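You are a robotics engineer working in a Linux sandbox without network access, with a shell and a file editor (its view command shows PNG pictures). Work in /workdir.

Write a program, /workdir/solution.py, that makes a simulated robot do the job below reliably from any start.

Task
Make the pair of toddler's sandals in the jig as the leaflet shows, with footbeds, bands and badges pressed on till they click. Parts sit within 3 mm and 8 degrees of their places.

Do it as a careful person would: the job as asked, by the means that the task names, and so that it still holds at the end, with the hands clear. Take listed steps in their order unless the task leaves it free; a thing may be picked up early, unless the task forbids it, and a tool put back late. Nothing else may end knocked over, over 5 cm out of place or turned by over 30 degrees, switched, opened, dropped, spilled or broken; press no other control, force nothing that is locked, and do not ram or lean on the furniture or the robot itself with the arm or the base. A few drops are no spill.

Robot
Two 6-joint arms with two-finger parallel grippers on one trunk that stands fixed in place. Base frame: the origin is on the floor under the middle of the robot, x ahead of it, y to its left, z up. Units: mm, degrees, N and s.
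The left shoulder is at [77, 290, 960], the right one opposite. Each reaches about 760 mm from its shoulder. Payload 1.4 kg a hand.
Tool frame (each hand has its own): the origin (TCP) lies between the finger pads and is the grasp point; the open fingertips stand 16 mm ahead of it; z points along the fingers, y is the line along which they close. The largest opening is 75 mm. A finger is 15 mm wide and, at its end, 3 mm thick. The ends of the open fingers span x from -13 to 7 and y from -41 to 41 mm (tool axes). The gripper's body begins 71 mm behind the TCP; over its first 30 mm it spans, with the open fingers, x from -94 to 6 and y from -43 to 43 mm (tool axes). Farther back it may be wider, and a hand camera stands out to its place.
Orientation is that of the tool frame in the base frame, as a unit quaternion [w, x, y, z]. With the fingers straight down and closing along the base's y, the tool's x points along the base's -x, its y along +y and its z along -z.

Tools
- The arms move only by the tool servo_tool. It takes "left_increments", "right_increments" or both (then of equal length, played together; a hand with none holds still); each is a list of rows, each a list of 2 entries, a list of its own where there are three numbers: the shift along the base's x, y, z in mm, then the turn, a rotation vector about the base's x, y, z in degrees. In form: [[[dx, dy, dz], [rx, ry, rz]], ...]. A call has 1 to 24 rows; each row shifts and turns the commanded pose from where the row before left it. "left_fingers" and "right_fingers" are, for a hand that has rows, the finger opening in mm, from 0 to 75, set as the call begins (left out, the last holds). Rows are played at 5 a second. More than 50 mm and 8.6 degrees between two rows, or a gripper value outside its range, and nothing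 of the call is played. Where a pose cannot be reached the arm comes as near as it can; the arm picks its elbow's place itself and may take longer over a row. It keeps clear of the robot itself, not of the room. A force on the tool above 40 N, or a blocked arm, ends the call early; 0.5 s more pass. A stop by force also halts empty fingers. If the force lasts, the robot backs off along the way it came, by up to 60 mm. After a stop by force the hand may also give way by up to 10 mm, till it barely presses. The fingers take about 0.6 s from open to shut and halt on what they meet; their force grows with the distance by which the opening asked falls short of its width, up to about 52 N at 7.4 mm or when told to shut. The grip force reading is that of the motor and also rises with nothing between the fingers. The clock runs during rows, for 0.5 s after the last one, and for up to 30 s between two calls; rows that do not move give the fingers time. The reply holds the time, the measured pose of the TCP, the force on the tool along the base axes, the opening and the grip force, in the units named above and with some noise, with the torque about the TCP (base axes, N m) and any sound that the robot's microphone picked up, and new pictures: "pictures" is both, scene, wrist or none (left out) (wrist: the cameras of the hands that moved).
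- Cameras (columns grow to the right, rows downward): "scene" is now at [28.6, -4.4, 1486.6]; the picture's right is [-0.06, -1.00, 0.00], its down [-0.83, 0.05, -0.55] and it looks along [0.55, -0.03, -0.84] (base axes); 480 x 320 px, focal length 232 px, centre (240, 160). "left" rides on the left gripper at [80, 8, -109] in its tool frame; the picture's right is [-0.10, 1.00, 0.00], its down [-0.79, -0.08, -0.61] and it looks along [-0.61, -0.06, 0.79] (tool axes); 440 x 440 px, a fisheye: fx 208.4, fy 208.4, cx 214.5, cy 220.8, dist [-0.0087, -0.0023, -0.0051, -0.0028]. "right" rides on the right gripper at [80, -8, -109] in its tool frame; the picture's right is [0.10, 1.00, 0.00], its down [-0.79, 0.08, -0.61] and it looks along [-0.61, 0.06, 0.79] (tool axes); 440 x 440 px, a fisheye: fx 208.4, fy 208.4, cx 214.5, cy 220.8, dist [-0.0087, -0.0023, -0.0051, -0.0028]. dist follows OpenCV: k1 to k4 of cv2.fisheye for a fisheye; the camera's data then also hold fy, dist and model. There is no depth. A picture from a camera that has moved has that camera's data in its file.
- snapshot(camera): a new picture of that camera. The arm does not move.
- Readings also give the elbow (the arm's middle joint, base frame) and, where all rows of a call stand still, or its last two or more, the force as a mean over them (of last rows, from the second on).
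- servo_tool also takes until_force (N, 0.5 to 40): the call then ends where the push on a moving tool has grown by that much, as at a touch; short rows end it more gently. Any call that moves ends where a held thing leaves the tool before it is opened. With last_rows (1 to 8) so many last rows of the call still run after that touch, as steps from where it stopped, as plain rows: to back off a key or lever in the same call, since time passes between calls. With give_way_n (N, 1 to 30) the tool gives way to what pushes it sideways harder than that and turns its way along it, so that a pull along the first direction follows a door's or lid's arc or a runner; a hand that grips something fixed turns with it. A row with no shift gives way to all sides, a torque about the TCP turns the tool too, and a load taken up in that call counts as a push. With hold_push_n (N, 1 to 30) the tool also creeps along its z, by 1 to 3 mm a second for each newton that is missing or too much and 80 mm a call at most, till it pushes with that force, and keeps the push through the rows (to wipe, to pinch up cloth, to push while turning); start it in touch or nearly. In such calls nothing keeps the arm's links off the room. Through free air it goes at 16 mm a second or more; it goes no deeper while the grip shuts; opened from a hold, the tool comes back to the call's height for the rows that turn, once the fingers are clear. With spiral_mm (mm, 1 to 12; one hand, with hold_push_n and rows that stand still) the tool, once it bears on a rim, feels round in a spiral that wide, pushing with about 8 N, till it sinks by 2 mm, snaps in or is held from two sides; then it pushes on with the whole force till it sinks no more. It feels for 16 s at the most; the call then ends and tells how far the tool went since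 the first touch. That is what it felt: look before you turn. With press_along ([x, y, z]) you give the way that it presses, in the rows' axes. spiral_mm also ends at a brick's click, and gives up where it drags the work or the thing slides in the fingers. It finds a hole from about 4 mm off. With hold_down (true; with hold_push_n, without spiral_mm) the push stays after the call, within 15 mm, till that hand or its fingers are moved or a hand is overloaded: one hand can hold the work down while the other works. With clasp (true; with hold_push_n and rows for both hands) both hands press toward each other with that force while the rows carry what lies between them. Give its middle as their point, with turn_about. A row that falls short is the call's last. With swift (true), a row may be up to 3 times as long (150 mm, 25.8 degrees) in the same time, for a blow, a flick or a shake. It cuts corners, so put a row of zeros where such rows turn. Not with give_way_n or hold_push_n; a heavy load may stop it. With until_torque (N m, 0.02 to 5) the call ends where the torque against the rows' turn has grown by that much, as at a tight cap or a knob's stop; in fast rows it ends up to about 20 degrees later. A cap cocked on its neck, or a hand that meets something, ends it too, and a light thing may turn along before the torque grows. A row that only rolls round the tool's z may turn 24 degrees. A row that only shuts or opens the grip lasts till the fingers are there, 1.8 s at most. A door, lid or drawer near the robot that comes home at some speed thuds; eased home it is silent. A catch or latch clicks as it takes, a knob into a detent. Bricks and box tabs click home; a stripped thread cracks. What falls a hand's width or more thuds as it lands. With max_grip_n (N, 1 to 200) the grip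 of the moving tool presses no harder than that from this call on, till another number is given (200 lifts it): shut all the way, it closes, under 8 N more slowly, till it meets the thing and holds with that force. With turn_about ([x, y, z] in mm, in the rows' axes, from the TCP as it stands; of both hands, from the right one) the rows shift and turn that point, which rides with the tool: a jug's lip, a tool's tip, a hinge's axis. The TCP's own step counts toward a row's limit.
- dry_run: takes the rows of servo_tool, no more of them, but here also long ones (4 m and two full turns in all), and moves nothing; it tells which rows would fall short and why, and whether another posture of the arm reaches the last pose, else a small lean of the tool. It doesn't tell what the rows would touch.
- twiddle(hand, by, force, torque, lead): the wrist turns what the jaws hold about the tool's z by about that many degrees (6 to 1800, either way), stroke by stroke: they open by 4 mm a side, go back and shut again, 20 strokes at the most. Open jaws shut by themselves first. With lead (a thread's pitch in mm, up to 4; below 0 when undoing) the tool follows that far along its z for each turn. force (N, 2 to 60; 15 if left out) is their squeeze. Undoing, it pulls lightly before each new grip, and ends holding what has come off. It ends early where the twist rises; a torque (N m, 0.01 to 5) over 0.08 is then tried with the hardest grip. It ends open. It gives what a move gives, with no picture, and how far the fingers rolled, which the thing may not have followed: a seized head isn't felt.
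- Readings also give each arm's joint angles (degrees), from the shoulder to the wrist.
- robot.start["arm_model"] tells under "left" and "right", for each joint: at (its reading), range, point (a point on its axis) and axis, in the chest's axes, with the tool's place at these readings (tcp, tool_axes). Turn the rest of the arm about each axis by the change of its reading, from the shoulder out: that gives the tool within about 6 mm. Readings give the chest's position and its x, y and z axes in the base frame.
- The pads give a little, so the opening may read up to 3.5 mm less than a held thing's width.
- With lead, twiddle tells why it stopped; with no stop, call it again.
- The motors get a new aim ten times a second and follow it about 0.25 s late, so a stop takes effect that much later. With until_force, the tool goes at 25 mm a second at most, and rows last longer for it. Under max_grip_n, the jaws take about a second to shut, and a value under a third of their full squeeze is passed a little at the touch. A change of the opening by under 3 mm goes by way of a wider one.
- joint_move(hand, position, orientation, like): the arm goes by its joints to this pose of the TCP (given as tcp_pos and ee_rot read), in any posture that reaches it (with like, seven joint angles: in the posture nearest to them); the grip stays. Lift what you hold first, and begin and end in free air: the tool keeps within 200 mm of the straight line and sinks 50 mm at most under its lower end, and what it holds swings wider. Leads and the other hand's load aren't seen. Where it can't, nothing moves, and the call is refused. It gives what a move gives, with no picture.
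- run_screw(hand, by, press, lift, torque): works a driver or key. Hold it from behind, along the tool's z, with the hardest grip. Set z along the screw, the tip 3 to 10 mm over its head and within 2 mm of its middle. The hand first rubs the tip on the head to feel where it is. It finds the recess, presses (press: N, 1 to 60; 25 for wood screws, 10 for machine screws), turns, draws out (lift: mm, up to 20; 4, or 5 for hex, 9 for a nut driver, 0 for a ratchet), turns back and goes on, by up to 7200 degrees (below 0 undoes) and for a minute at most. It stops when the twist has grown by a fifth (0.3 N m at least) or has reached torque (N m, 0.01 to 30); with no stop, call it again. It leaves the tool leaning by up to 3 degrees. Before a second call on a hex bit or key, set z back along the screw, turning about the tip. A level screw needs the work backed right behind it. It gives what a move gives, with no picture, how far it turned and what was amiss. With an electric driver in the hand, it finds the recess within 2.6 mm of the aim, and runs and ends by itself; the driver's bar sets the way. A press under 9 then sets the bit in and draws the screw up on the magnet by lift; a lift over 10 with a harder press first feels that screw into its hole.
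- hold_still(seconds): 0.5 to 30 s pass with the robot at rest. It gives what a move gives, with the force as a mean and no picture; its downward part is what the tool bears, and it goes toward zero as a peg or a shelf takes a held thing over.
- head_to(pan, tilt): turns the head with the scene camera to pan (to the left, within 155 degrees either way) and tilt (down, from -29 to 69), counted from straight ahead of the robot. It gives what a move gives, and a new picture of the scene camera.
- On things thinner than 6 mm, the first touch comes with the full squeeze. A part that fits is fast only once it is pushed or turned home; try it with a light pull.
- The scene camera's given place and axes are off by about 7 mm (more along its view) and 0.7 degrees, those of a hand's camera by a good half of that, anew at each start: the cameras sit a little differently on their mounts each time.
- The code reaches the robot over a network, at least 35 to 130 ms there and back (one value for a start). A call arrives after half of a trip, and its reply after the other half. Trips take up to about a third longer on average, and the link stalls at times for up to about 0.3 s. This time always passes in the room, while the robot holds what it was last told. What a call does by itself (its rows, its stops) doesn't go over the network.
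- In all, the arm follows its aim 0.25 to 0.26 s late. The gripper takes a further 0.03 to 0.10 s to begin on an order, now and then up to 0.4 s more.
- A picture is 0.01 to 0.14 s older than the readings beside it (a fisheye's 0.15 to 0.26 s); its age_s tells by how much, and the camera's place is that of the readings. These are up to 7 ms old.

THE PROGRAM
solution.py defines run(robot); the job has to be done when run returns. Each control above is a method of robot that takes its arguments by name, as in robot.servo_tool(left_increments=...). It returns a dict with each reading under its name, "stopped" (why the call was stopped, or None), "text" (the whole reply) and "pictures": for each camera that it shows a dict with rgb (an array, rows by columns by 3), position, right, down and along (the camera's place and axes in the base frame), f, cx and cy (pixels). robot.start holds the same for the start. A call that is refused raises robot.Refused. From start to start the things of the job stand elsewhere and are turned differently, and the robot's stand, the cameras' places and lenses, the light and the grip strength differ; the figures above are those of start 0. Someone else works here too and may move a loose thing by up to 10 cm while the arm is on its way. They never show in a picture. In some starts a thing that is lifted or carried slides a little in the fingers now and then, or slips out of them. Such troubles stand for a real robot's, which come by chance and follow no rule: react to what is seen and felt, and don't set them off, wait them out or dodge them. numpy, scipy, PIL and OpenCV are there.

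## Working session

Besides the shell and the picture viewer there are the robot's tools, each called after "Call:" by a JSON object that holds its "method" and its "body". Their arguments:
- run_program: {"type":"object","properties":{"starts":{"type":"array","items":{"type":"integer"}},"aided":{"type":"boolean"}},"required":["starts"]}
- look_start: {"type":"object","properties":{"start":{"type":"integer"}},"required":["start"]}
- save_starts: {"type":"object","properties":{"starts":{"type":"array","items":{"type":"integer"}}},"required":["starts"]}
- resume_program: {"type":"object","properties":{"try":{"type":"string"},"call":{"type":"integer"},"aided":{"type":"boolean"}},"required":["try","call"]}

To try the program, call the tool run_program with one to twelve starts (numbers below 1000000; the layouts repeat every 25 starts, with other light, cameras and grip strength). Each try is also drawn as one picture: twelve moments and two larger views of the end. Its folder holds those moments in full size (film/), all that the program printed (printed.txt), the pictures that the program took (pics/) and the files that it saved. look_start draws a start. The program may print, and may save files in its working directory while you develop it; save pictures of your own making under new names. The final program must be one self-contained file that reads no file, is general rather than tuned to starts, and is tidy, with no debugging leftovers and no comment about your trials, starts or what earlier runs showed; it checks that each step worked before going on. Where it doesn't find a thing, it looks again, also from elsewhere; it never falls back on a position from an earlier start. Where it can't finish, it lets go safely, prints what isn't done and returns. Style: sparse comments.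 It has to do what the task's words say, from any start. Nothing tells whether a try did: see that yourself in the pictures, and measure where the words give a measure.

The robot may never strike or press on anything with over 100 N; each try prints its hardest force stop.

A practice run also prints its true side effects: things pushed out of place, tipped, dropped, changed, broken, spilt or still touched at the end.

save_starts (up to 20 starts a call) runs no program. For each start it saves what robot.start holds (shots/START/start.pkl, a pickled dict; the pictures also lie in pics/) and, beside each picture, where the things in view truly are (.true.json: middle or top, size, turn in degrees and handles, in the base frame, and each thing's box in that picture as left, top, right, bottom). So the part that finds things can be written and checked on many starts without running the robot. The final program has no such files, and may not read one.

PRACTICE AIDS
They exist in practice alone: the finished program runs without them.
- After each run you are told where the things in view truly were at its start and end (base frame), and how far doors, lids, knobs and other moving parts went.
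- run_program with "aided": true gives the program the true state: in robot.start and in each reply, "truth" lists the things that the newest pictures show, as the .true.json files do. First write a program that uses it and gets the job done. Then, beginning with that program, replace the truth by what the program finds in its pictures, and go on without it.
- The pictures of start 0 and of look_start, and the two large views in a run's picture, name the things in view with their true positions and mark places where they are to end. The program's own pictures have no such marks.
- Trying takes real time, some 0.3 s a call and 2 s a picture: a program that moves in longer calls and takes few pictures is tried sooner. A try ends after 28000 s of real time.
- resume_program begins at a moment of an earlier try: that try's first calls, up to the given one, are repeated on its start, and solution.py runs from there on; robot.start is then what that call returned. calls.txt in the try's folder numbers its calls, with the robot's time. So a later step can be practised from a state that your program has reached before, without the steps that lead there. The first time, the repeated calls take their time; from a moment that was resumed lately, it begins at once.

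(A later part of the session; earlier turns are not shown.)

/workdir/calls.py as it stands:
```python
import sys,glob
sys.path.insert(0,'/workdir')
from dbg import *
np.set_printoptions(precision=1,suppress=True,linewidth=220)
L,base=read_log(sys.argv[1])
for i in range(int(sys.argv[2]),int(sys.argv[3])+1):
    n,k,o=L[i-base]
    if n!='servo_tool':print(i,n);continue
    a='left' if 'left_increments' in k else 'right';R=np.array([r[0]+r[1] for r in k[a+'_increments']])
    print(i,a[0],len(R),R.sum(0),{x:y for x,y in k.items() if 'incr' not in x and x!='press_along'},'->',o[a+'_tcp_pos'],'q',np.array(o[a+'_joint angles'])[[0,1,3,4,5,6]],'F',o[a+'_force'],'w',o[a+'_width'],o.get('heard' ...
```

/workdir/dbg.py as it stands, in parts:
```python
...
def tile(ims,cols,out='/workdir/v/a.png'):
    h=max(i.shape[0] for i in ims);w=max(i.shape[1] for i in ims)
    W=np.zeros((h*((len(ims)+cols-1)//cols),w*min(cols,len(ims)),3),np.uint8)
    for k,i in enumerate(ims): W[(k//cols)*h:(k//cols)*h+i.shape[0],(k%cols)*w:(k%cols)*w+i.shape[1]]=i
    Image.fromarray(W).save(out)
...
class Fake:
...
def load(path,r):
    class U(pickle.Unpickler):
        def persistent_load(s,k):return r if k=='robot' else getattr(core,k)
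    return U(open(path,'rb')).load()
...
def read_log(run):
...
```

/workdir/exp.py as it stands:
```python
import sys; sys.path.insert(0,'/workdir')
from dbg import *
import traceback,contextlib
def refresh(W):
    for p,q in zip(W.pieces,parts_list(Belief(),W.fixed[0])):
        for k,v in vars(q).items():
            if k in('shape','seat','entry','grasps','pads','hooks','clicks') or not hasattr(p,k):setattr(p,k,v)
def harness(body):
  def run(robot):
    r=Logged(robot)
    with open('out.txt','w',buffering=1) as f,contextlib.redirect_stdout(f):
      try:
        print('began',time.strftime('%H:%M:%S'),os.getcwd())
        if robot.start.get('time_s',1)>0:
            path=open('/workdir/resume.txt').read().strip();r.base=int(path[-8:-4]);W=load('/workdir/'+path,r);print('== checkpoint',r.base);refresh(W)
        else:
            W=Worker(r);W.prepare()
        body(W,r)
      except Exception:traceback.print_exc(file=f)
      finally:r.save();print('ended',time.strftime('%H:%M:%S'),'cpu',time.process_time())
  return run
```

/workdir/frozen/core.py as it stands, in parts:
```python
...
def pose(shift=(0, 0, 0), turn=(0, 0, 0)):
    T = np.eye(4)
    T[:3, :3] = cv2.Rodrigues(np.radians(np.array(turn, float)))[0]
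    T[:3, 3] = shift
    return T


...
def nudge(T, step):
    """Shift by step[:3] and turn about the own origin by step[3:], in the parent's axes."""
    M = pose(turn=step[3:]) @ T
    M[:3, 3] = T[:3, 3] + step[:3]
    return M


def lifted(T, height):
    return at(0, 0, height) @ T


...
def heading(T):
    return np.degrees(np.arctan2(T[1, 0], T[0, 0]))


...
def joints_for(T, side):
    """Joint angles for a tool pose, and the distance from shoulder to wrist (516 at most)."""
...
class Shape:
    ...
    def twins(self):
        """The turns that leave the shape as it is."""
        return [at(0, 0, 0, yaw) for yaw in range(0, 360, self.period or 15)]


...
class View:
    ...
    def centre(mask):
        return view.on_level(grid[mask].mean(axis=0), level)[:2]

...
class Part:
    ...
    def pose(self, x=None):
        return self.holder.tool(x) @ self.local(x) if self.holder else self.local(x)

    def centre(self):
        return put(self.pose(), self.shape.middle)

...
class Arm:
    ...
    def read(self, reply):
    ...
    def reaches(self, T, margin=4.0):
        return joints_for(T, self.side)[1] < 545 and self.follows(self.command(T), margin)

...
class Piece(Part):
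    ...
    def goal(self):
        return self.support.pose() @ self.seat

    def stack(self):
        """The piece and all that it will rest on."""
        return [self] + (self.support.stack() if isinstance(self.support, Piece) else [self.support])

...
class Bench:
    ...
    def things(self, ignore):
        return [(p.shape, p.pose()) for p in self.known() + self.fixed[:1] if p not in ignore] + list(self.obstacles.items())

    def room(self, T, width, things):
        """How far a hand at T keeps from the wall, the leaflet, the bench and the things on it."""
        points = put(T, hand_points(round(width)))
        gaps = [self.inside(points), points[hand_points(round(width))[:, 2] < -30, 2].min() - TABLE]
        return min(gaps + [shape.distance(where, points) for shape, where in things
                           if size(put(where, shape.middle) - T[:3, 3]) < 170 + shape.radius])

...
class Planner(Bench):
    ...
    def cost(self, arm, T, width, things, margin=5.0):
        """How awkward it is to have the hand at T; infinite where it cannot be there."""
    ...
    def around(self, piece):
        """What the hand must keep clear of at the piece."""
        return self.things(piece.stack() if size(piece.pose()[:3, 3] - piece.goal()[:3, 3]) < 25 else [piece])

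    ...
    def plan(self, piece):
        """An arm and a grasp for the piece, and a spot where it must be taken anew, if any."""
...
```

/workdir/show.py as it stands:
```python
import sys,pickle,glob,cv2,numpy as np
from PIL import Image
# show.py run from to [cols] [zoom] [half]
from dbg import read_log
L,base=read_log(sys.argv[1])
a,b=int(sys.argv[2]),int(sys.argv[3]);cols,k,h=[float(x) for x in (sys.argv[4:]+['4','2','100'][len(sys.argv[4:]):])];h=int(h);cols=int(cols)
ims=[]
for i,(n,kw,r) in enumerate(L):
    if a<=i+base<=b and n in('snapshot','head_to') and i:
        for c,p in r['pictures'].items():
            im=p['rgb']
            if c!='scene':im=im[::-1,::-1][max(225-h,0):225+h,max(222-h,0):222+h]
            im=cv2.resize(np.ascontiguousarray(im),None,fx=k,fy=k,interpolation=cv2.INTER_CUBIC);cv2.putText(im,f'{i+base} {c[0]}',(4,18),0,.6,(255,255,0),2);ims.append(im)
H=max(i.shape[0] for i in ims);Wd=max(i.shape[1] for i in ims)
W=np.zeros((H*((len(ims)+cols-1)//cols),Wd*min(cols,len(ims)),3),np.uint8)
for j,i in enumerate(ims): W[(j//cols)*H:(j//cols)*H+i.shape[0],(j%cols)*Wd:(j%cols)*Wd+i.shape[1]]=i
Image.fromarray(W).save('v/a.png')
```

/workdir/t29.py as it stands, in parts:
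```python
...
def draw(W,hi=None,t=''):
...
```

View /workdir/v/a.png

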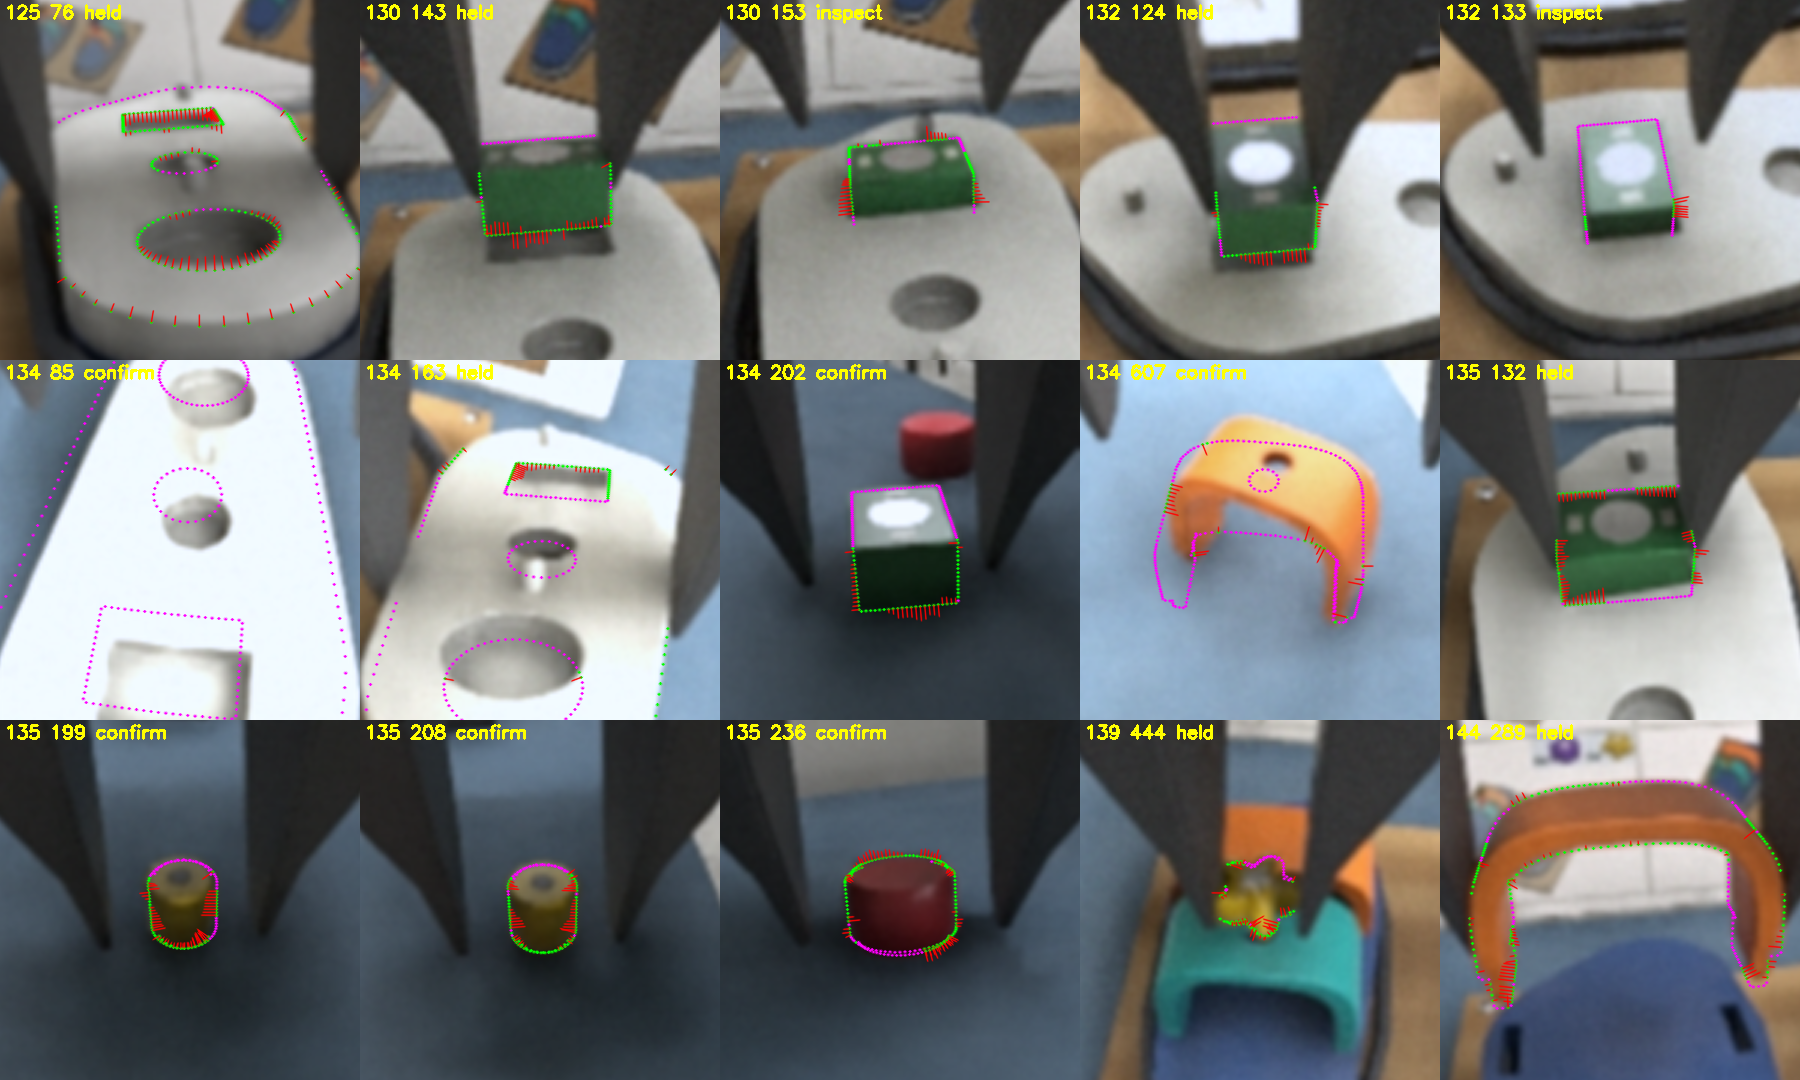

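```bash
cd /workdir; cat ed.py; grep -n "module" ev_old.txt | grep 024_135 | cut -c1-220; python3 calls.py 024_135 108 132 | cut -c1-210
```

```text
def sub(p,*pairs):
    p='/workdir/src/'+p;s=open(p).read()
    for a,b in zip(pairs[::2],pairs[1::2]):
        assert a in s,(p,a);s=s.replace(a,b)
    open(p,'w').write(s)
def between(p,a,b,new):
    p='/workdir/src/'+p;s=open(p).read();i=s.index(a);j=s.index(b,i) if b else len(s)
    open(p,'w').write(s[:i]+new+s[j:])
239:024_135 107 confirm left_light_module None | confirm  0.94 [494.11 418.94 747.72] | err [-1.7  2.6  0.3] yaw -0 tilt 0/0 z 748
240:024_135 111 confirm left_light_module None | confirm  0.93 [494.4  418.68 747.78] | err [-1.4  2.4  0.4] yaw -0 tilt 0/0 z 748
241:024_135 118 held left_light_module 0.89 | refit  0.89 (7, 0) [-0.54 -0.11 -3.11 -0.14  0.59  0.66] | err [-1.2  0.6  2.6] yaw -1 tilt 1/1 z 802
242:024_135 120 held left_light_module 0.96 | refit  0.96 None [ 0.05 -0.09 -3.53 -0.18  1.07  0.78] | err [-1.9 -0.5  2.9] yaw -1 tilt 1/1 z 782
243:024_135 127 held left_light_module 1.0 | refit  1.0 None [ 0.55 -0.02 -4.2  -0.11  1.29  0.72] | err [-3.3  0.4  2.9] yaw -1 tilt 0/2 z 778
244:024_135 129 held left_light_module 0.96 | refit  0.96 None [ 1.26  0.07 -5.41 -0.14  1.64  0.74] | err [-4.2  1.6  2.8] yaw -1 tilt 1/4 z 777
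245:024_135 132 held left_light_module 0.68 | refit  0.68 None [ 1.83  0.06 -6.27 -0.21  1.66  0.83] | err [-4.9 -1.2  6.8] yaw -0 tilt 0/2 z 784
246:024_135 134 held left_light_module 0.82 | refit  0.82 None [ 2.22  0.05 -6.84 -0.27  1.61  0.85] | err [-4.8 -0.4  5.1] yaw -1 tilt 1/2 z 782
247:024_135 172 confirm left_light_module None | confirm  0.9 [440.79 162.73 748.02] | err [-1.5 -0.5  0.6] yaw -1 tilt 0/0 z 748
248:024_135 176 confirm left_light_module None | confirm  0.97 [440.96 162.83 748.08] | err [-1.3 -0.4  0.7] yaw -1 tilt 0/0 z 748
249:024_135 193 inspect left_light_module True | refit  0.91 None [-0.    0.24  0.   -0.03  0.   -0.11] ; inspect  0.91 0.28 [-0.01  0.25  0.   -0.03  0.   -0.11] | err [-0.3 -0.2 -0.5] yaw -1 tilt 0/0 z 771
263:024_135 256 confirm right_light_module None | confirm  0.91 [ 318.17 -119.21  747.7 ] | err [ 0.8 -0.5  0.3] yaw -0 tilt 0/0 z 748
264:024_135 260 confirm right_light_module None | confirm  0.9 [ 318.01 -119.33  747.75] | err [ 0.7 -0.6  0.3] yaw -0 tilt 0/0 z 748
265:024_135 265 held right_light_module 0.95 | refit  0.95 None [-0.06 -0.01 -0.25 -0.21  0.28  0.  ] | err [ 1.  -0.8 -0.1] yaw 0 tilt 0/0 z 801
266:024_135 267 held right_light_module 0.89 | refit  0.89 None [ 0.04 -0.03 -0.29 -0.2   0.45 -0.11] | err [ 0.4 -0.1 -0.5] yaw -0 tilt 0/0 z 786
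267:024_135 276 inspect right_light_module True | refit  0.9 None [ 0.19 -0.18  0.1   0.02  0.01  0.1 ] ; inspect  0.9 0.33 [ 0.2  -0.19  0.11  0.02  0.01  0.11] | err [ 0.1 -1.  -0.7] yaw 0 tilt 0/0 z 771
108 l 3 [  0.9  -5.1 -17.2   0.2  -0.2  -3.7] {'until_force': 14} -> [477.6, 416.9, 778.1] q [-14.3  43.5  91.   35.8  81.5 -52.4] F [-1.5, 0.3, 1.2] w 47.9  
109 l 24 [  0.    0.  -35.1   0.    0.    0. ] {'until_force': 6} -> [476.6, 416.8, 757.8] q [-14.3  45.9  91.9  32.6  81.5 -52.5] F [-2.4, -0.5, 1.5] w 47.9  stopped in row 16 
110 l 16 [  0.    0.  -23.5   0.    0.    0. ] {'until_force': 9} -> [476.5, 417.2, 757.7] q [-14.4  45.9  91.9  32.7  81.5 -52.6] F [-0.4, -0.4, 1.8] w 47.9  stopped in row 5 (
111 snapshot
112 l 3 [ 0.4  2.3  8.  -0.2  0.2  0.2] {} -> [476.4, 418.6, 762.1] q [-14.5  45.5  91.4  33.6  81.5 -52.7] F [0.7, -0.6, -0.6] w 47.9  
113 l 3 [ 0.5  0.9  3.6 -0.2  0.1  0.2] {} -> [477.5, 419.8, 766.5] q [-14.8  45.4  90.4  35.   81.2 -52.8] F [0.2, -0.6, -1.3] w 47.9  
114 l 1 [0. 0. 0. 0. 0. 0.] {'left_fingers': 0.0} -> [478.4, 419.2, 767.4] q [-14.8  45.4  90.3  35.1  81.  -52.8] F [-0.6, -0.1, 0.0] w 28.9  
115 l 3 [ 0.  0. 22.  0.  0.  0.] {} -> [478.3, 419.6, 788.8] q [-14.8  43.1  88.9  38.9  81.  -52.8] F [1.2, 0.1, -1.6] w 28.9  
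116 l 24 [   0.8 -350.1   28.3   -0.8   -0.5   33.8] {} -> [479.7, 68.8, 819.3] q [28.8 50.5 68.  49.2 95.7 23.1] F [-4.4, 2.7, -0.5] w 28.7  
117 l 5 [ -3.6 -12.3   2.   -0.2  -0.3   1.3] {} -> [476.8, 56.5, 821.4] q [30.2 50.5 67.5 49.3 96.2 25.6] F [-3.5, 2.4, -0.6] w 28.7  
118 snapshot
119 l 3 [ -2.3  -1.  -21.1  -0.1  -0.6   1. ] {'until_force': 14} -> [474.2, 56.1, 801.3] q [30.4 51.3 70.8 45.1 96.6 26.9] F [0.6, -0.4, 2.6] w 28.7  
120 snapshot
121 l 3 [ 1.1 -0.7 -4.1 -0.2 -0.8  0. ] {} -> [473.8, 55.6, 795.6] q [30.6 51.3 72.3 43.2 97.  27.2] F [1.9, -0.8, 0.3] w 28.7  
122 l 3 [ 2.6  1.7  1.6 -0.2 -0.2  0. ] {} -> [476.9, 56.5, 797.2] q [30.3 51.2 72.1 43.  97.  27.2] F [3.5, -2.1, 1.7] w 28.7  
123 l 3 [-0.5  0.7  0.   0.1  0.3 -0.2] {} -> [476.8, 56.5, 797.2] q [30.3 51.1 72.3 42.7 97.  27.2] F [4.0, -2.5, 1.5] w 28.7  
124 l 3 [-0.4  0.7  0.   0.1  0.4 -0.2] {} -> [476.6, 58.2, 797.3] q [30.1 51.2 72.1 43.1 96.7 26.7] F [1.1, -0.3, 1.1] w 28.7  
125 l 19 [  0.    0.  -28.1   0.    0.    0. ] {'until_force': 6} -> [476.4, 57.8, 797.0] q [30.1 51.2 72.1 43.1 96.7 26.7] F [-1.2, 0.1, 1.6] w 28.7  stopped in row 5 (
126 l 19 [  0.    0.  -27.8   0.    0.    0. ] {'until_force': 9} -> [476.4, 57.5, 797.1] q [30.2 51.1 72.2 43.  96.6 26.7] F [-3.1, 2.3, 0.6] w 28.7  stopped in row 6 (
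127 snapshot
128 l 1 [0. 0. 0. 0. 0. 0.] {'hold_push_n': 8, 'spiral_mm': 3} -> [475.8, 59.9, 794.9] q [29.9 49.2 76.6 38.7 96.3 25.7] F [-2.2, 0.0, 8.8] w 28.7  
129 snapshot
130 l 3 [0.  0.  3.4 0.  0.  0. ] {} -> [473.7, 60.2, 792.9] q [29.9 49.6 76.1 39.5 96.  26.1] F [-2.6, 0.6, 0.7] w 28.7  
131 l 3 [ 0.  0. 15.  0.  0.  0.] {} -> [471.8, 62.7, 804.1] q [29.8 48.6 75.2 42.1 96.3 26.1] F [0.3, -1.0, -1.6] w 28.7  
132 snapshot
```

```bash
cd /workdir; python3 show.py 024_135 106 160 6 3 55
```

```text
(no output)
```

View /workdir/v/a.png

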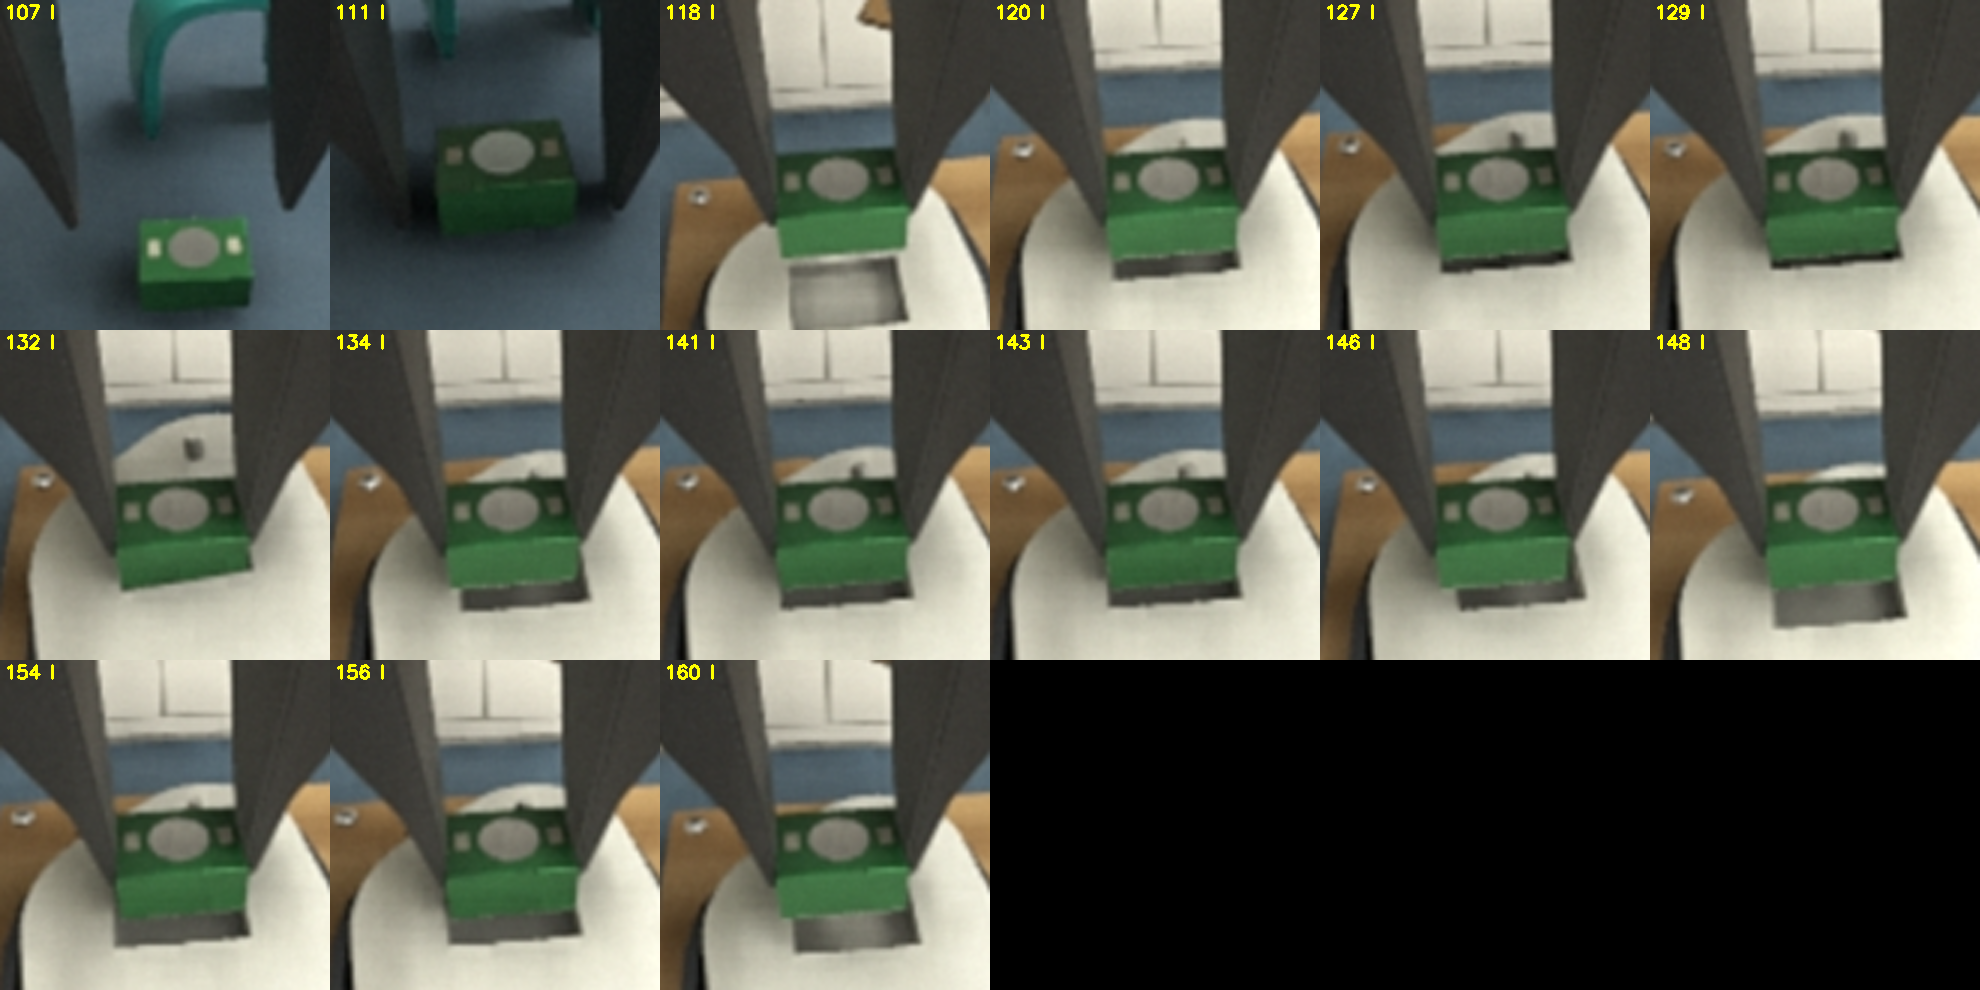

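```bash
cd /workdir; export OMP_NUM_THREADS=1; cat > t32.py <<'E'
"""t32.py run ck piece: why can't it be planned (real state)"""
from dbg import *
from exp import refresh
from t29 import draw
import time
L,base=read_log(sys.argv[1]);W=load(f'{read_log.dir}/ck_{int(sys.argv[2]):04d}.pkl',Fake(None));refresh(W)
p=[p for p in W.pieces if p.name==sys.argv[3].replace('_',' ')][0]
tile([draw(W,p)],1);print(p.centre(),heading(p.pose()))
for label,where,th in(('take',p.pose(),W.around(p)),('give',p.goal(),W.things(p.stack()))):
  for arm in W.arms:
    out=[]
    for g in p.grasps:
        for k,tw in enumerate(p.shape.twins()[:2]):
            T=where@tw@g.T
            if arm.reaches(T,1) and arm.reaches(lifted(T,55),1):out.append(f'{g.width:.0f}/{g.lean}/{k}:{W.room(T,g.opening,th):.0f},{W.cost(arm,T,g.opening,th):.1f}')
    print(label,arm.name,*out)
t=time.time();print(W.plan(p),time.time()-t)
E
python3 t32.py 024_146 291 left_low_band; python3 t32.py 024_135 475 right_flower_badge; python3 t32.py 024_146 291 left_low_band >/dev/null; python3 calls.py 024_134 522 534 | cut -c1-200
```

```text
[ 750.79 -176.98  763.  ] 140.0
take left
take right 28/55/1:15,inf 28/61/1:7,inf 28/61/1:-0,inf
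give left 69/12/0:22,inf 28/12/1:18,inf 69/20/0:22,0.6 28/20/1:24,1.4 28/20/1:18,1.2 69/28/0:22,0.6 28/28/1:24,1.1 28/28/1:18,0.9 28/-5/0:25,inf 28/-5/0:18,inf 69/34/0:22,0.6 28/34/1:24,0.9 28/34/1:17,0.9 69/40/0:22,0.5 28/40/1:24,0.9 28/40/1:17,0.9 69/45/0:22,0.5 28/45/1:24,0.9 28/45/1:17,1.0 28/-14/0:24,1.5 28/-14/0:17,1.7 69/49/0:21,0.5 28/49/1:24,0.9 28/49/1:17,1.0 28/-24/0:24,1.4 28/-24/0:17,1.5 69/55/0:20,0.5 28/55/1:24,0.9 28/55/1:17,1.0 28/-33/0:23,1.4 28/-33/0:16,1.4 69/61/0:21,0.5 28/61/1:24,1.0 28/61/1:17,1.0
give right 69/45/0:22,0.9 28/45/0:17,1.0 69/49/0:21,0.6 28/49/0:24,1.0 28/49/0:17,0.7 69/55/0:20,0.6 28/55/0:11,0.7 28/55/0:9,0.8 69/61/0:21,0.6 28/61/0:-4,inf 28/61/0:2,3.5
[] 0.04283285140991211
[276.35  34.1  758.5 ] -1.0
take left 21/4/0:2,3.5 21/-5/0:2,3.6 21/-14/0:1,4.8 21/-24/0:1,7.8 21/-33/0:-4,inf
take right 21/4/0:2,3.5 21/-5/0:2,3.6 21/-14/0:1,4.9 21/-24/0:1,7.8
give left 21/20/0:22,0.7 21/28/0:22,0.6 21/34/0:22,0.6 21/40/0:24,0.6 21/45/0:25,0.6 21/49/0:25,0.6 21/55/0:25,0.6 21/61/0:25,0.6
give right 21/12/0:23,0.6 21/20/0:22,0.6 21/4/0:23,0.6 21/28/0:22,0.6 21/34/0:22,0.6 21/40/0:24,0.6 21/45/0:25,0.6 21/49/0:25,0.6 21/55/0:25,0.6 21/61/0:25,0.5
(<core.Arm object at 0x7f9f59f35a90>, <core.Grasp object at 0x7f9f50efe5d0>, None) 0.08268499374389648
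522 r 20 [233.9 154.8  44.1   2.4  -0.3  -0.7] {} -> [486.3, -153.5, 830.6] q [16.6 61.2 46.9 74.2 87.  13.1] F [-7.3, -2.9, -0.9] w 67.5  
523 snapshot
524 r 3 [ -8.9   3.1 -12.2  -1.3   3.9   0.2] {'until_force': 14} -> [506.8, -142.8, 816.4] q [17.2 65.1 41.9 71.9 87.6 14.3] F [6.3, 1.1, 3.4] w 67.5  stopped in row 2 (
525 snapshot
526 r 4 [-25.  -10.   -0.5  -1.8   7.3   0.7] {} -> [509.5, -144.2, 815.1] q [16.9 65.8 40.8 72.1 87.4 13.7] F [-2.8, -1.4, 10.2] w 67.5  
527 r 4 [-27.9  -8.5   0.8  -2.1   7.4   0.5] {} -> [508.3, -144.8, 811.3] q [16.9 66.5 40.5 72.3 87.1 12.8] F [-4.9, -0.4, 18.9] w 67.5  
528 r 4 [-27.7  -6.2   4.5  -2.3   6.8  -0.3] {} -> [495.8, -146.8, 808.4] q [17.2 65.8 42.7 73.2 87.2 12.6] F [6.9, 2.6, 13.8] w 67.7  
529 r 3 [0.  0.  5.9 0.  0.  0. ] {} -> [495.1, -146.2, 810.2] q [17.2 65.5 43.  73.3 87.  12.6] F [-0.6, 0.5, 14.6] w 67.7  
530 r 3 [0.  0.  6.3 0.  0.  0. ] {} -> [494.9, -146.2, 810.1] q [17.2 65.5 43.  73.3 87.  12.6] F [-4.6, -1.7, 15.1] w 67.7  
531 r 3 [0.  0.  6.5 0.  0.  0. ] {} -> [489.3, -148.3, 812.2] q [17.  64.7 44.4 73.8 86.8 12.8] F [4.6, 1.1, 3.9] w 67.7  
532 r 4 [ 0.  0. 30.  0.  0.  0.] {} -> [488.6, -148.4, 811.9] q [17.1 64.7 44.5 73.8 86.8 12.8] F [0.0, -0.2, 6.3] w 67.7  
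533 r 15 [ -41.8 -102.3  -11.7  -14.9   -2.2   77.7] {} -> [480.0, -151.2, 815.3] q [17.  63.4 46.6 74.5 86.8 12.8] F [1.6, 1.2, -4.0] w 67.7  
534 r 4 [ 0.  0. 30.  0.  0.  0.] {} -> [478.2, -150.9, 822.4] q [17.2 62.2 47.3 74.9 86.8 12.9] F [1.8, 1.7, -3.1] w 67.7  
```

View /workdir/v/a.png

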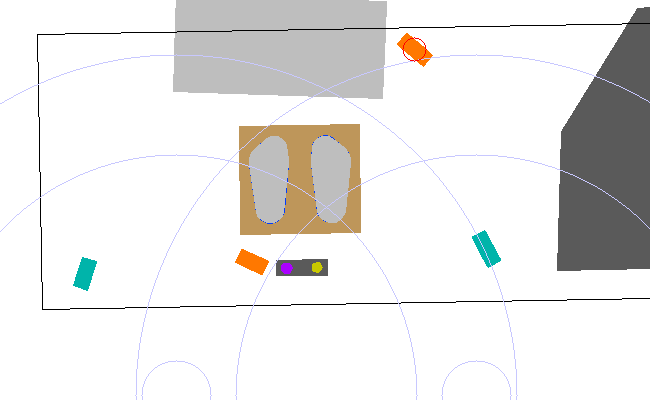

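```bash
cd /workdir; export OMP_NUM_THREADS=1; python3 calls.py 024_134 514 524 | cut -c1-200; grep -A12 "checkpoint 513" runs/024_start134/out.txt | cut -c1-200; python3 show.py 024_134 514 526 4 1.2 220
```

```text
514 l 19 [-196.1  348.9  170.8   -1.6   13.7    9.5] {'left_fingers': 75.0} -> [276.3, 313.1, 1020.3] q [ -2.7  -7.4 101.5  79.8  92.6   6.2] F [1.4, -0.5, 0.2] w 75.0  
515 r 18 [  19.1  216.3 -210.5    7.7   19.9   46.9] {'right_fingers': 75.0} -> [241.4, -311.7, 817.3] q [ -1.2  10.4 135.5  41.1  91.3  -5.1] F [-0.4, 0.2, 0.4] w 75.0  
516 snapshot
517 r 3 [ -2.1   2.3 -14.7   0.   -0.2  -0.3] {'until_force': 14} -> [238.9, -310.2, 803.3] q [ -0.9  12.6 137.2  37.4  91.2  -4.9] F [-0.5, -1.4, -0.1] w 75.0  
518 snapshot
519 r 4 [  0.2   0.6 -36.    0.   -0.1  -0.3] {'until_force': 14} -> [239.1, -309.3, 766.8] q [ -0.7  20.  139.5  27.7  91.2  -4.6] F [-0.6, -0.3, 0.8] w 75.0  
520 r 1 [0. 0. 0. 0. 0. 0.] {'right_fingers': 0.0} -> [238.4, -309.1, 766.0] q [ -0.7  20.  139.8  27.3  91.2  -4.4] F [-0.9, -0.2, 0.2] w 67.5  
521 r 3 [ 0.  0. 22.  0.  0.  0.] {} -> [236.9, -308.4, 784.9] q [ -0.5  15.8 139.1  32.2  91.2  -4.3] F [0.1, 0.2, -1.6] w 67.5  
522 r 20 [233.9 154.8  44.1   2.4  -0.3  -0.7] {} -> [486.3, -153.5, 830.6] q [16.6 61.2 46.9 74.2 87.  13.1] F [-7.3, -2.9, -0.9] w 67.5  
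523 snapshot
524 r 3 [ -8.9   3.1 -12.2  -1.3   3.9   0.2] {'until_force': 14} -> [506.8, -142.8, 816.4] q [17.2 65.1 41.9 71.9 87.6 14.3] F [6.3, 1.1, 3.4] w 67.5  stopped in row 2 (
== checkpoint 513 right low band
plan right low band right -14 69 False
apart right low band [(True, np.float64(0.951)), (False, np.float64(0.864))]
confirm right low band 0.93 [ 234.83 -314.98  762.99]
confirm right low band 0.88 [ 234.85 -315.05  763.  ]
grip 67.5 69 [ 0.71 -0.44  1.33  0.04  0.05 -0.05]
refit right low band 1.04 None [-1.02 -0.03  0.33 -0.65  0.26  0.3 ]
watch {'jig': 0.97, 'rim': 0.98, 'left footbed': 0.86, 'right footbed': 0.97, 'left low band': 0.55} [-3.96 -1.17 -1.9  -0.17 -0.35  0.06]
   # 524 stopped in row 2 (right hand): force
refit right low band 0.97 None [-1.15 -0.06  0.41 -0.93  0.13  0.27]
watch {'jig': 0.99, 'rim': 0.93, 'left footbed': 0.94, 'right footbed': 0.95, 'left low band': 0.53} [-7.37 -0.78 -2.08 -0.43 -0.31 -0.05]
   # 528 right hand out of reach, approached as far as the arm can: row 2 (row 2: joint 4 at its end (1 is at the shoulder); short by 14.0 mm and 4.0 degrees)
the right arm met something
```

View /workdir/v/a.png

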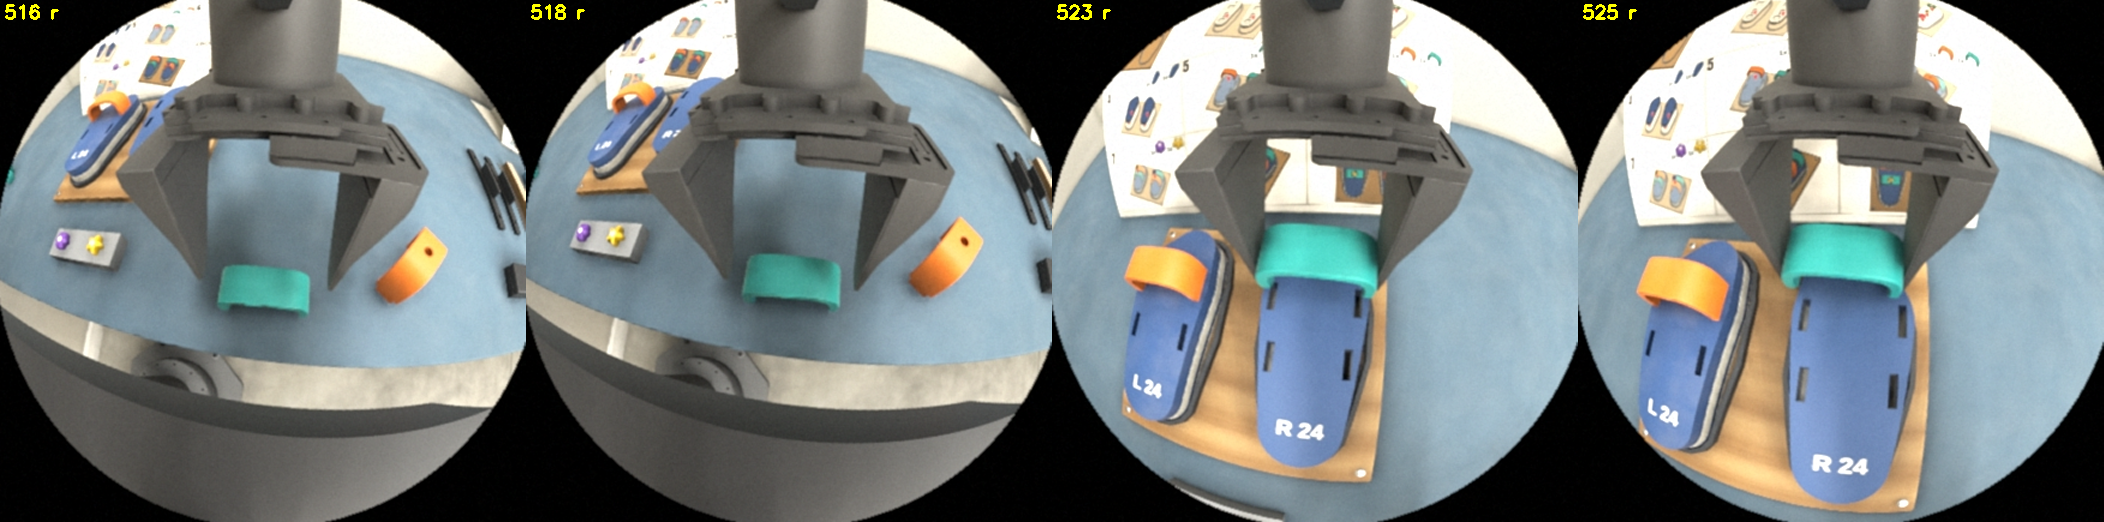

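```bash
cd /workdir; export OMP_NUM_THREADS=1; cat t22.py; python3 - <<'E'
from dbg import *
L,b=read_log('024_134')
def rd(o,a='right'):
    w,x,y,z=o[a+'_ee_rot'];return pose(o[a+'_tcp_pos'],np.degrees(Rotation.from_quat([x,y,z,w]).as_rotvec()))
C=rd(L[515][2])
for i in range(516,535):
    n,k,o=L[i]
    if n!='servo_tool':continue
    for r in k['right_increments']:
        C=nudge(C,np.r_[r[0],r[1]])
        if i==522:print('    ',C[:3,3],*joints_for(C,-1))
    print(i,C[:3,3],*joints_for(C,-1),'| meas',*joints_for(rd(o),-1),o['right_torque'],o['time_s'],[l for l in o['text'].split('\n') if 'allow' in l])
E
```

```text
from dbg import *
run,n=sys.argv[1],int(sys.argv[2])
L,base=read_log(run)
nm,k,o=L[n-base];a='left' if 'left_increments' in k else 'right';side=1 if a=='left' else -1
j=n-base-1
while L[j][0]!='servo_tool' and j>0:j-=1
p=L[j][2];w,x,y,z=p[a+'_ee_rot'];T=pose(p[a+'_tcp_pos'],np.degrees(Rotation.from_quat([x,y,z,w]).as_rotvec()))
print(joints_for(T,side),T[:3,3])
for r in k[a+'_increments']:
    T=nudge(T,np.r_[r[0],r[1]]);print(*joints_for(T,side),T[:3,3])
print(o['text'][:600])
517 [ 239.27 -309.43  802.62] [ -0.82  12.61 137.32  37.09  91.2   -4.44] 244.31893899219335 | meas [ -0.89  12.56 137.24  37.38  91.28  -4.83] 244.66739593445337 [-0.01, -0.01, 0.0] 926.3 ["right joints allow a turn about the tool's z of: [110.0, -100.0]"]
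519 [ 239.45 -308.86  766.67] [ -0.77  19.95 139.51  27.5   91.13  -4.12] 235.61095233528022 | meas [ -0.78  20.06 139.39  27.73  91.14  -4.62] 236.10058859677005 [-0.01, 0.01, 0.02] 928.9 ["right joints allow a turn about the tool's z of: [100.0, -90.0]"]
520 [ 239.45 -308.86  766.67] [ -0.77  19.95 139.51  27.5   91.13  -4.12] 235.61095233528022 | meas [ -0.69  20.03 139.71  27.32  91.23  -4.4 ] 234.80635217494932 [0.02, -0.02, 0.01] 930.5 ["right joints allow a turn about the tool's z of: [100.0, -100.0]"]
521 [ 239.45 -308.86  788.67] [ -0.77  15.3  138.33  33.33  91.13  -4.12] 240.30635325407536 | meas [ -0.52  15.84 139.    32.34  91.22  -4.24] 237.65505273221825 [0.02, -0.02, 0.0] 931.7 ["right joints allow a turn about the tool's z of: [100.0, -100.0]"]
     [ 255.66 -306.    787.06] [ -0.2   18.3  134.48  34.16  90.9   -3.54] 255.5051722247571
     [ 274.82 -301.06  787.05] [  0.75  21.4  129.7   35.79  90.66  -2.56] 273.9855995081451
     [ 293.78 -295.38  787.05] [  1.72  24.46 124.8   37.58  90.41  -1.57] 292.42702284846234
     [ 312.49 -288.94  787.08] [  2.71  27.51 119.77  39.52  90.16  -0.56] 310.7937414769291
     [ 329.44 -282.32  790.88] [  3.65  29.75 114.81  42.18  89.93   0.4 ] 328.3103200154338
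     [ 344.83 -275.6   798.04] [  4.53  31.41 109.9   45.38  89.71   1.3 ] 345.08235450526735
     [ 362.59 -266.87  798.09] [  5.6   34.6  104.43  47.61  89.44   2.4 ] 362.9839855089518
     [ 379.46 -257.47  800.92] [ 6.68 37.42 98.73 50.43 89.17  3.5 ] 380.78394037040323
     [ 385.77 -253.55  818.51] [ 7.11 36.73 95.29 54.53 89.06  3.95] 391.06419775240676
     [ 395.22 -247.4   830.31] [ 7.78 37.55 90.89 58.08 88.9   4.63] 403.71408976466375
     [ 411.28 -235.84  830.37] [ 8.98 41.15 84.67 60.64 88.6   5.86] 420.56060696124496
     [ 426.45 -223.14  830.43] [10.25 44.85 78.12 63.41 88.28  7.16] 436.97181240905843
     [ 440.54 -209.25  830.49] [11.59 48.71 71.17 66.44 87.95  8.54] 452.8289490857811
     [ 453.22 -194.07  830.54] [13.02 52.74 63.76 69.75 87.6  10.01] 467.90507388103407
     [ 463.55 -178.48  830.57] [14.48 56.75 56.25 73.17 87.24 11.5 ] 481.17115908855664
     [ 469.16 -167.42  830.56] [15.51 59.5  51.05 75.57 86.98 12.56] 489.168783180443
     [ 472.01 -160.08  830.83] [16.21 61.24 47.67 77.18 86.81 13.28] 493.8196521330902
     [ 473.39 -154.04  832.78] [16.82 62.31 45.16 78.54 86.66 13.75] 496.99707515039944
     [ 473.39 -154.04  832.78] [16.82 62.31 45.16 78.54 86.66 13.75] 496.99707515039944
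     [ 473.39 -154.04  832.78] [16.82 62.31 45.16 78.54 86.66 13.75] 496.99707515039944
522 [ 473.39 -154.04  832.78] [16.82 62.31 45.16 78.54 86.66 13.75] 496.99707515039944 | meas [16.6  61.17 46.93 74.2  87.02 13.1 ] 494.78015980079084 [0.1, -0.3, 0.01] 936.4 ["right joints allow a turn about the tool's z of: [100.0, -130.0]"]
524 [ 464.48 -150.96  820.56] [17.52 66.84 40.33 82.91 86.71 14.22] 502.4292097991235 | meas [17.23 65.01 42.07 71.76 87.59 14.27] 500.5750296133567 [-0.13, -0.01, 0.03] 938.2 ["right joints allow a turn about the tool's z of: [100.0, -130.0]"]
526 [ 439.51 -160.97  820.09] [17.26 68.61 39.96 89.11 86.51 13.22] 502.8157270108234 | meas [16.94 65.75 40.9  72.03 87.39 13.76] 501.8351896438954 [-0.15, -0.97, -0.06] 940.0 ["right joints allow a turn about the tool's z of: [100.0, -130.0]"]
527 [ 411.57 -169.43  820.87] [17.34 68.92 43.1  93.38 86.5  12.77] 499.4249891341561 | meas [16.92 66.42 40.56 72.26 87.12 12.7 ] 502.1951173031177 [-0.25, -1.4, 0.06] 941.4 ["right joints allow a turn about the tool's z of: [100.0, -130.0]"]
528 [ 383.92 -175.6   825.36] [17.6  68.09 48.13 96.32 86.37 13.33] 493.2000791905334 | meas [17.19 65.93 42.65 73.3  87.25 12.56] 499.9291134226491 [0.02, -0.75, 0.07] 942.5 ["right joints allow a turn about the tool's z of: [100.0, -130.0]"]
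529 [ 383.92 -175.6   831.26] [17.6  67.62 47.71 97.22 86.37 13.33] 493.7620527239808 | meas [17.2  65.74 42.63 73.56 87.   12.56] 499.94890321995547 [0.27, -1.52, 0.02] 943.7 ["right joints allow a turn about the tool's z of: [100.0, 0.0]"]
530 [ 383.92 -175.6   837.56] [17.6  67.14 47.19 98.22 86.37 13.33] 494.43915142911663 | meas [17.21 65.66 42.82 73.45 87.   12.57] 499.7427700100062 [0.24, -1.7, 0.01] 944.5 ["right joints allow a turn about the tool's z of: [100.0, -130.0]"]
531 [ 383.92 -175.6   844.11] [17.6  66.69 46.58 99.28 86.37 13.33] 495.2271233445569 | meas [17.04 64.77 44.31 73.85 86.73 12.83] 498.0150318642995 [0.31, -1.08, -0.01] 945.7 ["right joints allow a turn about the tool's z of: [100.0, 0.0]"]
532 [ 383.92 -175.6   874.11] [ 17.6   65.19  42.66 104.7   86.37  13.33] 499.91813392619343 | meas [17.04 64.68 44.57 73.78 86.7  12.83] 497.7039548786759 [0.34, -1.39, 0.02] 946.5 ["right joints allow a turn about the tool's z of: [100.0, -130.0]"]
533 [ 342.11 -277.95  862.41] [ 30.93  29.41 114.1   54.98 128.32 -41.74] 330.76855955209345 | meas [17.06 63.35 46.71 74.42 86.79 12.8 ] 495.0535126837144 [0.35, -1.12, -0.04] 947.7 ["right joints allow a turn about the tool's z of: [100.0, -130.0]"]
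534 [ 342.11 -277.95  892.41] [ 30.93  25.47 111.92  61.11 128.32 -41.74] 338.27290621466295 | meas [17.17 62.24 47.22 74.91 86.81 12.8 ] 494.4066550461691 [0.39, -1.11, 0.0] 948.5 ["right joints allow a turn about the tool's z of: [100.0, -130.0]"]
```

```bash
cd /workdir; ls runs/024_start134/film; grep -n -E "^ *(52[0-9]|53[0-4]) " runs/024_start134/calls.txt | cut -c1-200 | head; python3 - <<'E'
from dbg import *
import glob
# J4 cmd vs measured over all logs: highest measured J4 in free motion
for run in open('r24.txt').read().split():
    L,b=read_log(run)
    for a in('left','right'):
        Q=np.array([o[a+'_joint angles'] for n,k,o in L if n=='servo_tool'])[:,[0,1,3,4,5,6]]
        k=np.argsort(-Q[:,3])[:1];m=Q[:,1]>45
        print(run,a,Q[k].round(),Q[m][np.argsort(-Q[m,3])[:1]].round(),end='  ')
    print()
E
```

```text
00_0s.png
01_42s.png
02_84s.png
03_154s.png
04_216s.png
05_302s.png
06_424s.png
07_588s.png
08_770s.png
09_949s.png
10_1118s.png
11_1275s.png
520:520 930.5 s servo_tool
521:521 931.7 s servo_tool
522:522 936.4 s servo_tool
523:523 936.5 s snapshot
524:524 938.2 s servo_tool
525:525 938.3 s snapshot
526:526 940.0 s servo_tool
527:527 941.4 s servo_tool
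528:528 942.5 s servo_tool
529:529 943.7 s servo_tool
024_125 left [[-15. -14. 107.  79.  89.  -2.]] [[20. 50. 48. 74. 90.  5.]]  024_125 right [[25.  6. 95. 80. 90. 25.]] [[ 26.  53.  44.  65.  80. -69.]]  
024_126 left [[ 13.  49.  50.  79. 103.  42.]] [[ 13.  49.  50.  79. 103.  42.]]  024_126 right [[50. 29. 72. 78. 90. 50.]] [[52. 58. 42. 45. 90. -1.]]  
024_130 left [[-23.  -2.  97.  81.  91. -18.]] [[ 48.  60.  39.  70. 126.  46.]]  024_130 right [[-52.   6.  89.  80.  89.  -5.]] [[ 37.  61.  37.  65.  92. -28.]]  
024_132 left [[28. 55. 35. 79. 90.  0.]] [[28. 55. 35. 79. 90.  0.]]  024_132 right [[ 9.  5. 92. 83. 90.  9.]] [[ 31.  45.  66.  77. 101.  71.]]  
024_134 left [[ -2.  -7. 101.  80.  93.   6.]] [[ 5. 55. 39. 80. 91. -1.]]  024_134 right [[27. 10. 88. 82. 90. 27.]] [[28. 51. 54. 77. 99. 69.]]  
024_135 left [[  2. -11. 104.  78.  90.   3.]] [[ 44.  56.  44.  76.  85. -65.]]  024_135 right [[-50.   5.  90.  80.  91.  -8.]] [[ 38.  51.  54.  73.  78. -74.]]  
024_136 left [[  2. -10. 104.  78.  90.   2.]] [[ 17.  52.  51.  61.  56. -49.]]  024_136 right [[-50.   4.  90.  78.  91.  -6.]] [[ 48.  54.  47.  64. 124.  49.]]  
024_139 left [[  2. -10. 103.  79.  90.   2.]] [[ 27.  60.  42.  75.  43. -89.]]  024_139 right [[-51.   2.  91.  78.  89.  -6.]] [[ 26.  52.  52.  75.  78. -41.]]  
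024_141 left [[ -4. -10. 103.  80.  90.   6.]] [[41. 59. 42. 71. 96. 41.]]  024_141 right [[ 38.  49.  60.  78. 115.  87.]] [[ 38.  49.  60.  78. 115.  87.]]  
024_144 left [[-16.  -9. 102.  78.  89.  -6.]] [[34. 50. 50. 66. 88. 64.]]  024_144 right [[-53.   2.  92.  78.  86. -10.]] [[ 26.  49.  49.  77.  72. -76.]]  
024_146 left [[-33.   8.  88.  83.  86. -20.]] [[ 37.  53.  45.  77.  97. -26.]]  024_146 right [[44. 17. 82. 81. 90. 44.]] [[ 20.  58.  47.  71.  45. -84.]]  
024_149 left [[-13. -10. 103.  79.  91.  -5.]] [[ 52.  61.  42.  58. 134.  74.]]  024_149 right [[27.  9. 88. 83. 90. 27.]] [[ 8. 45. 56. 72. 92.  0.]]  
```

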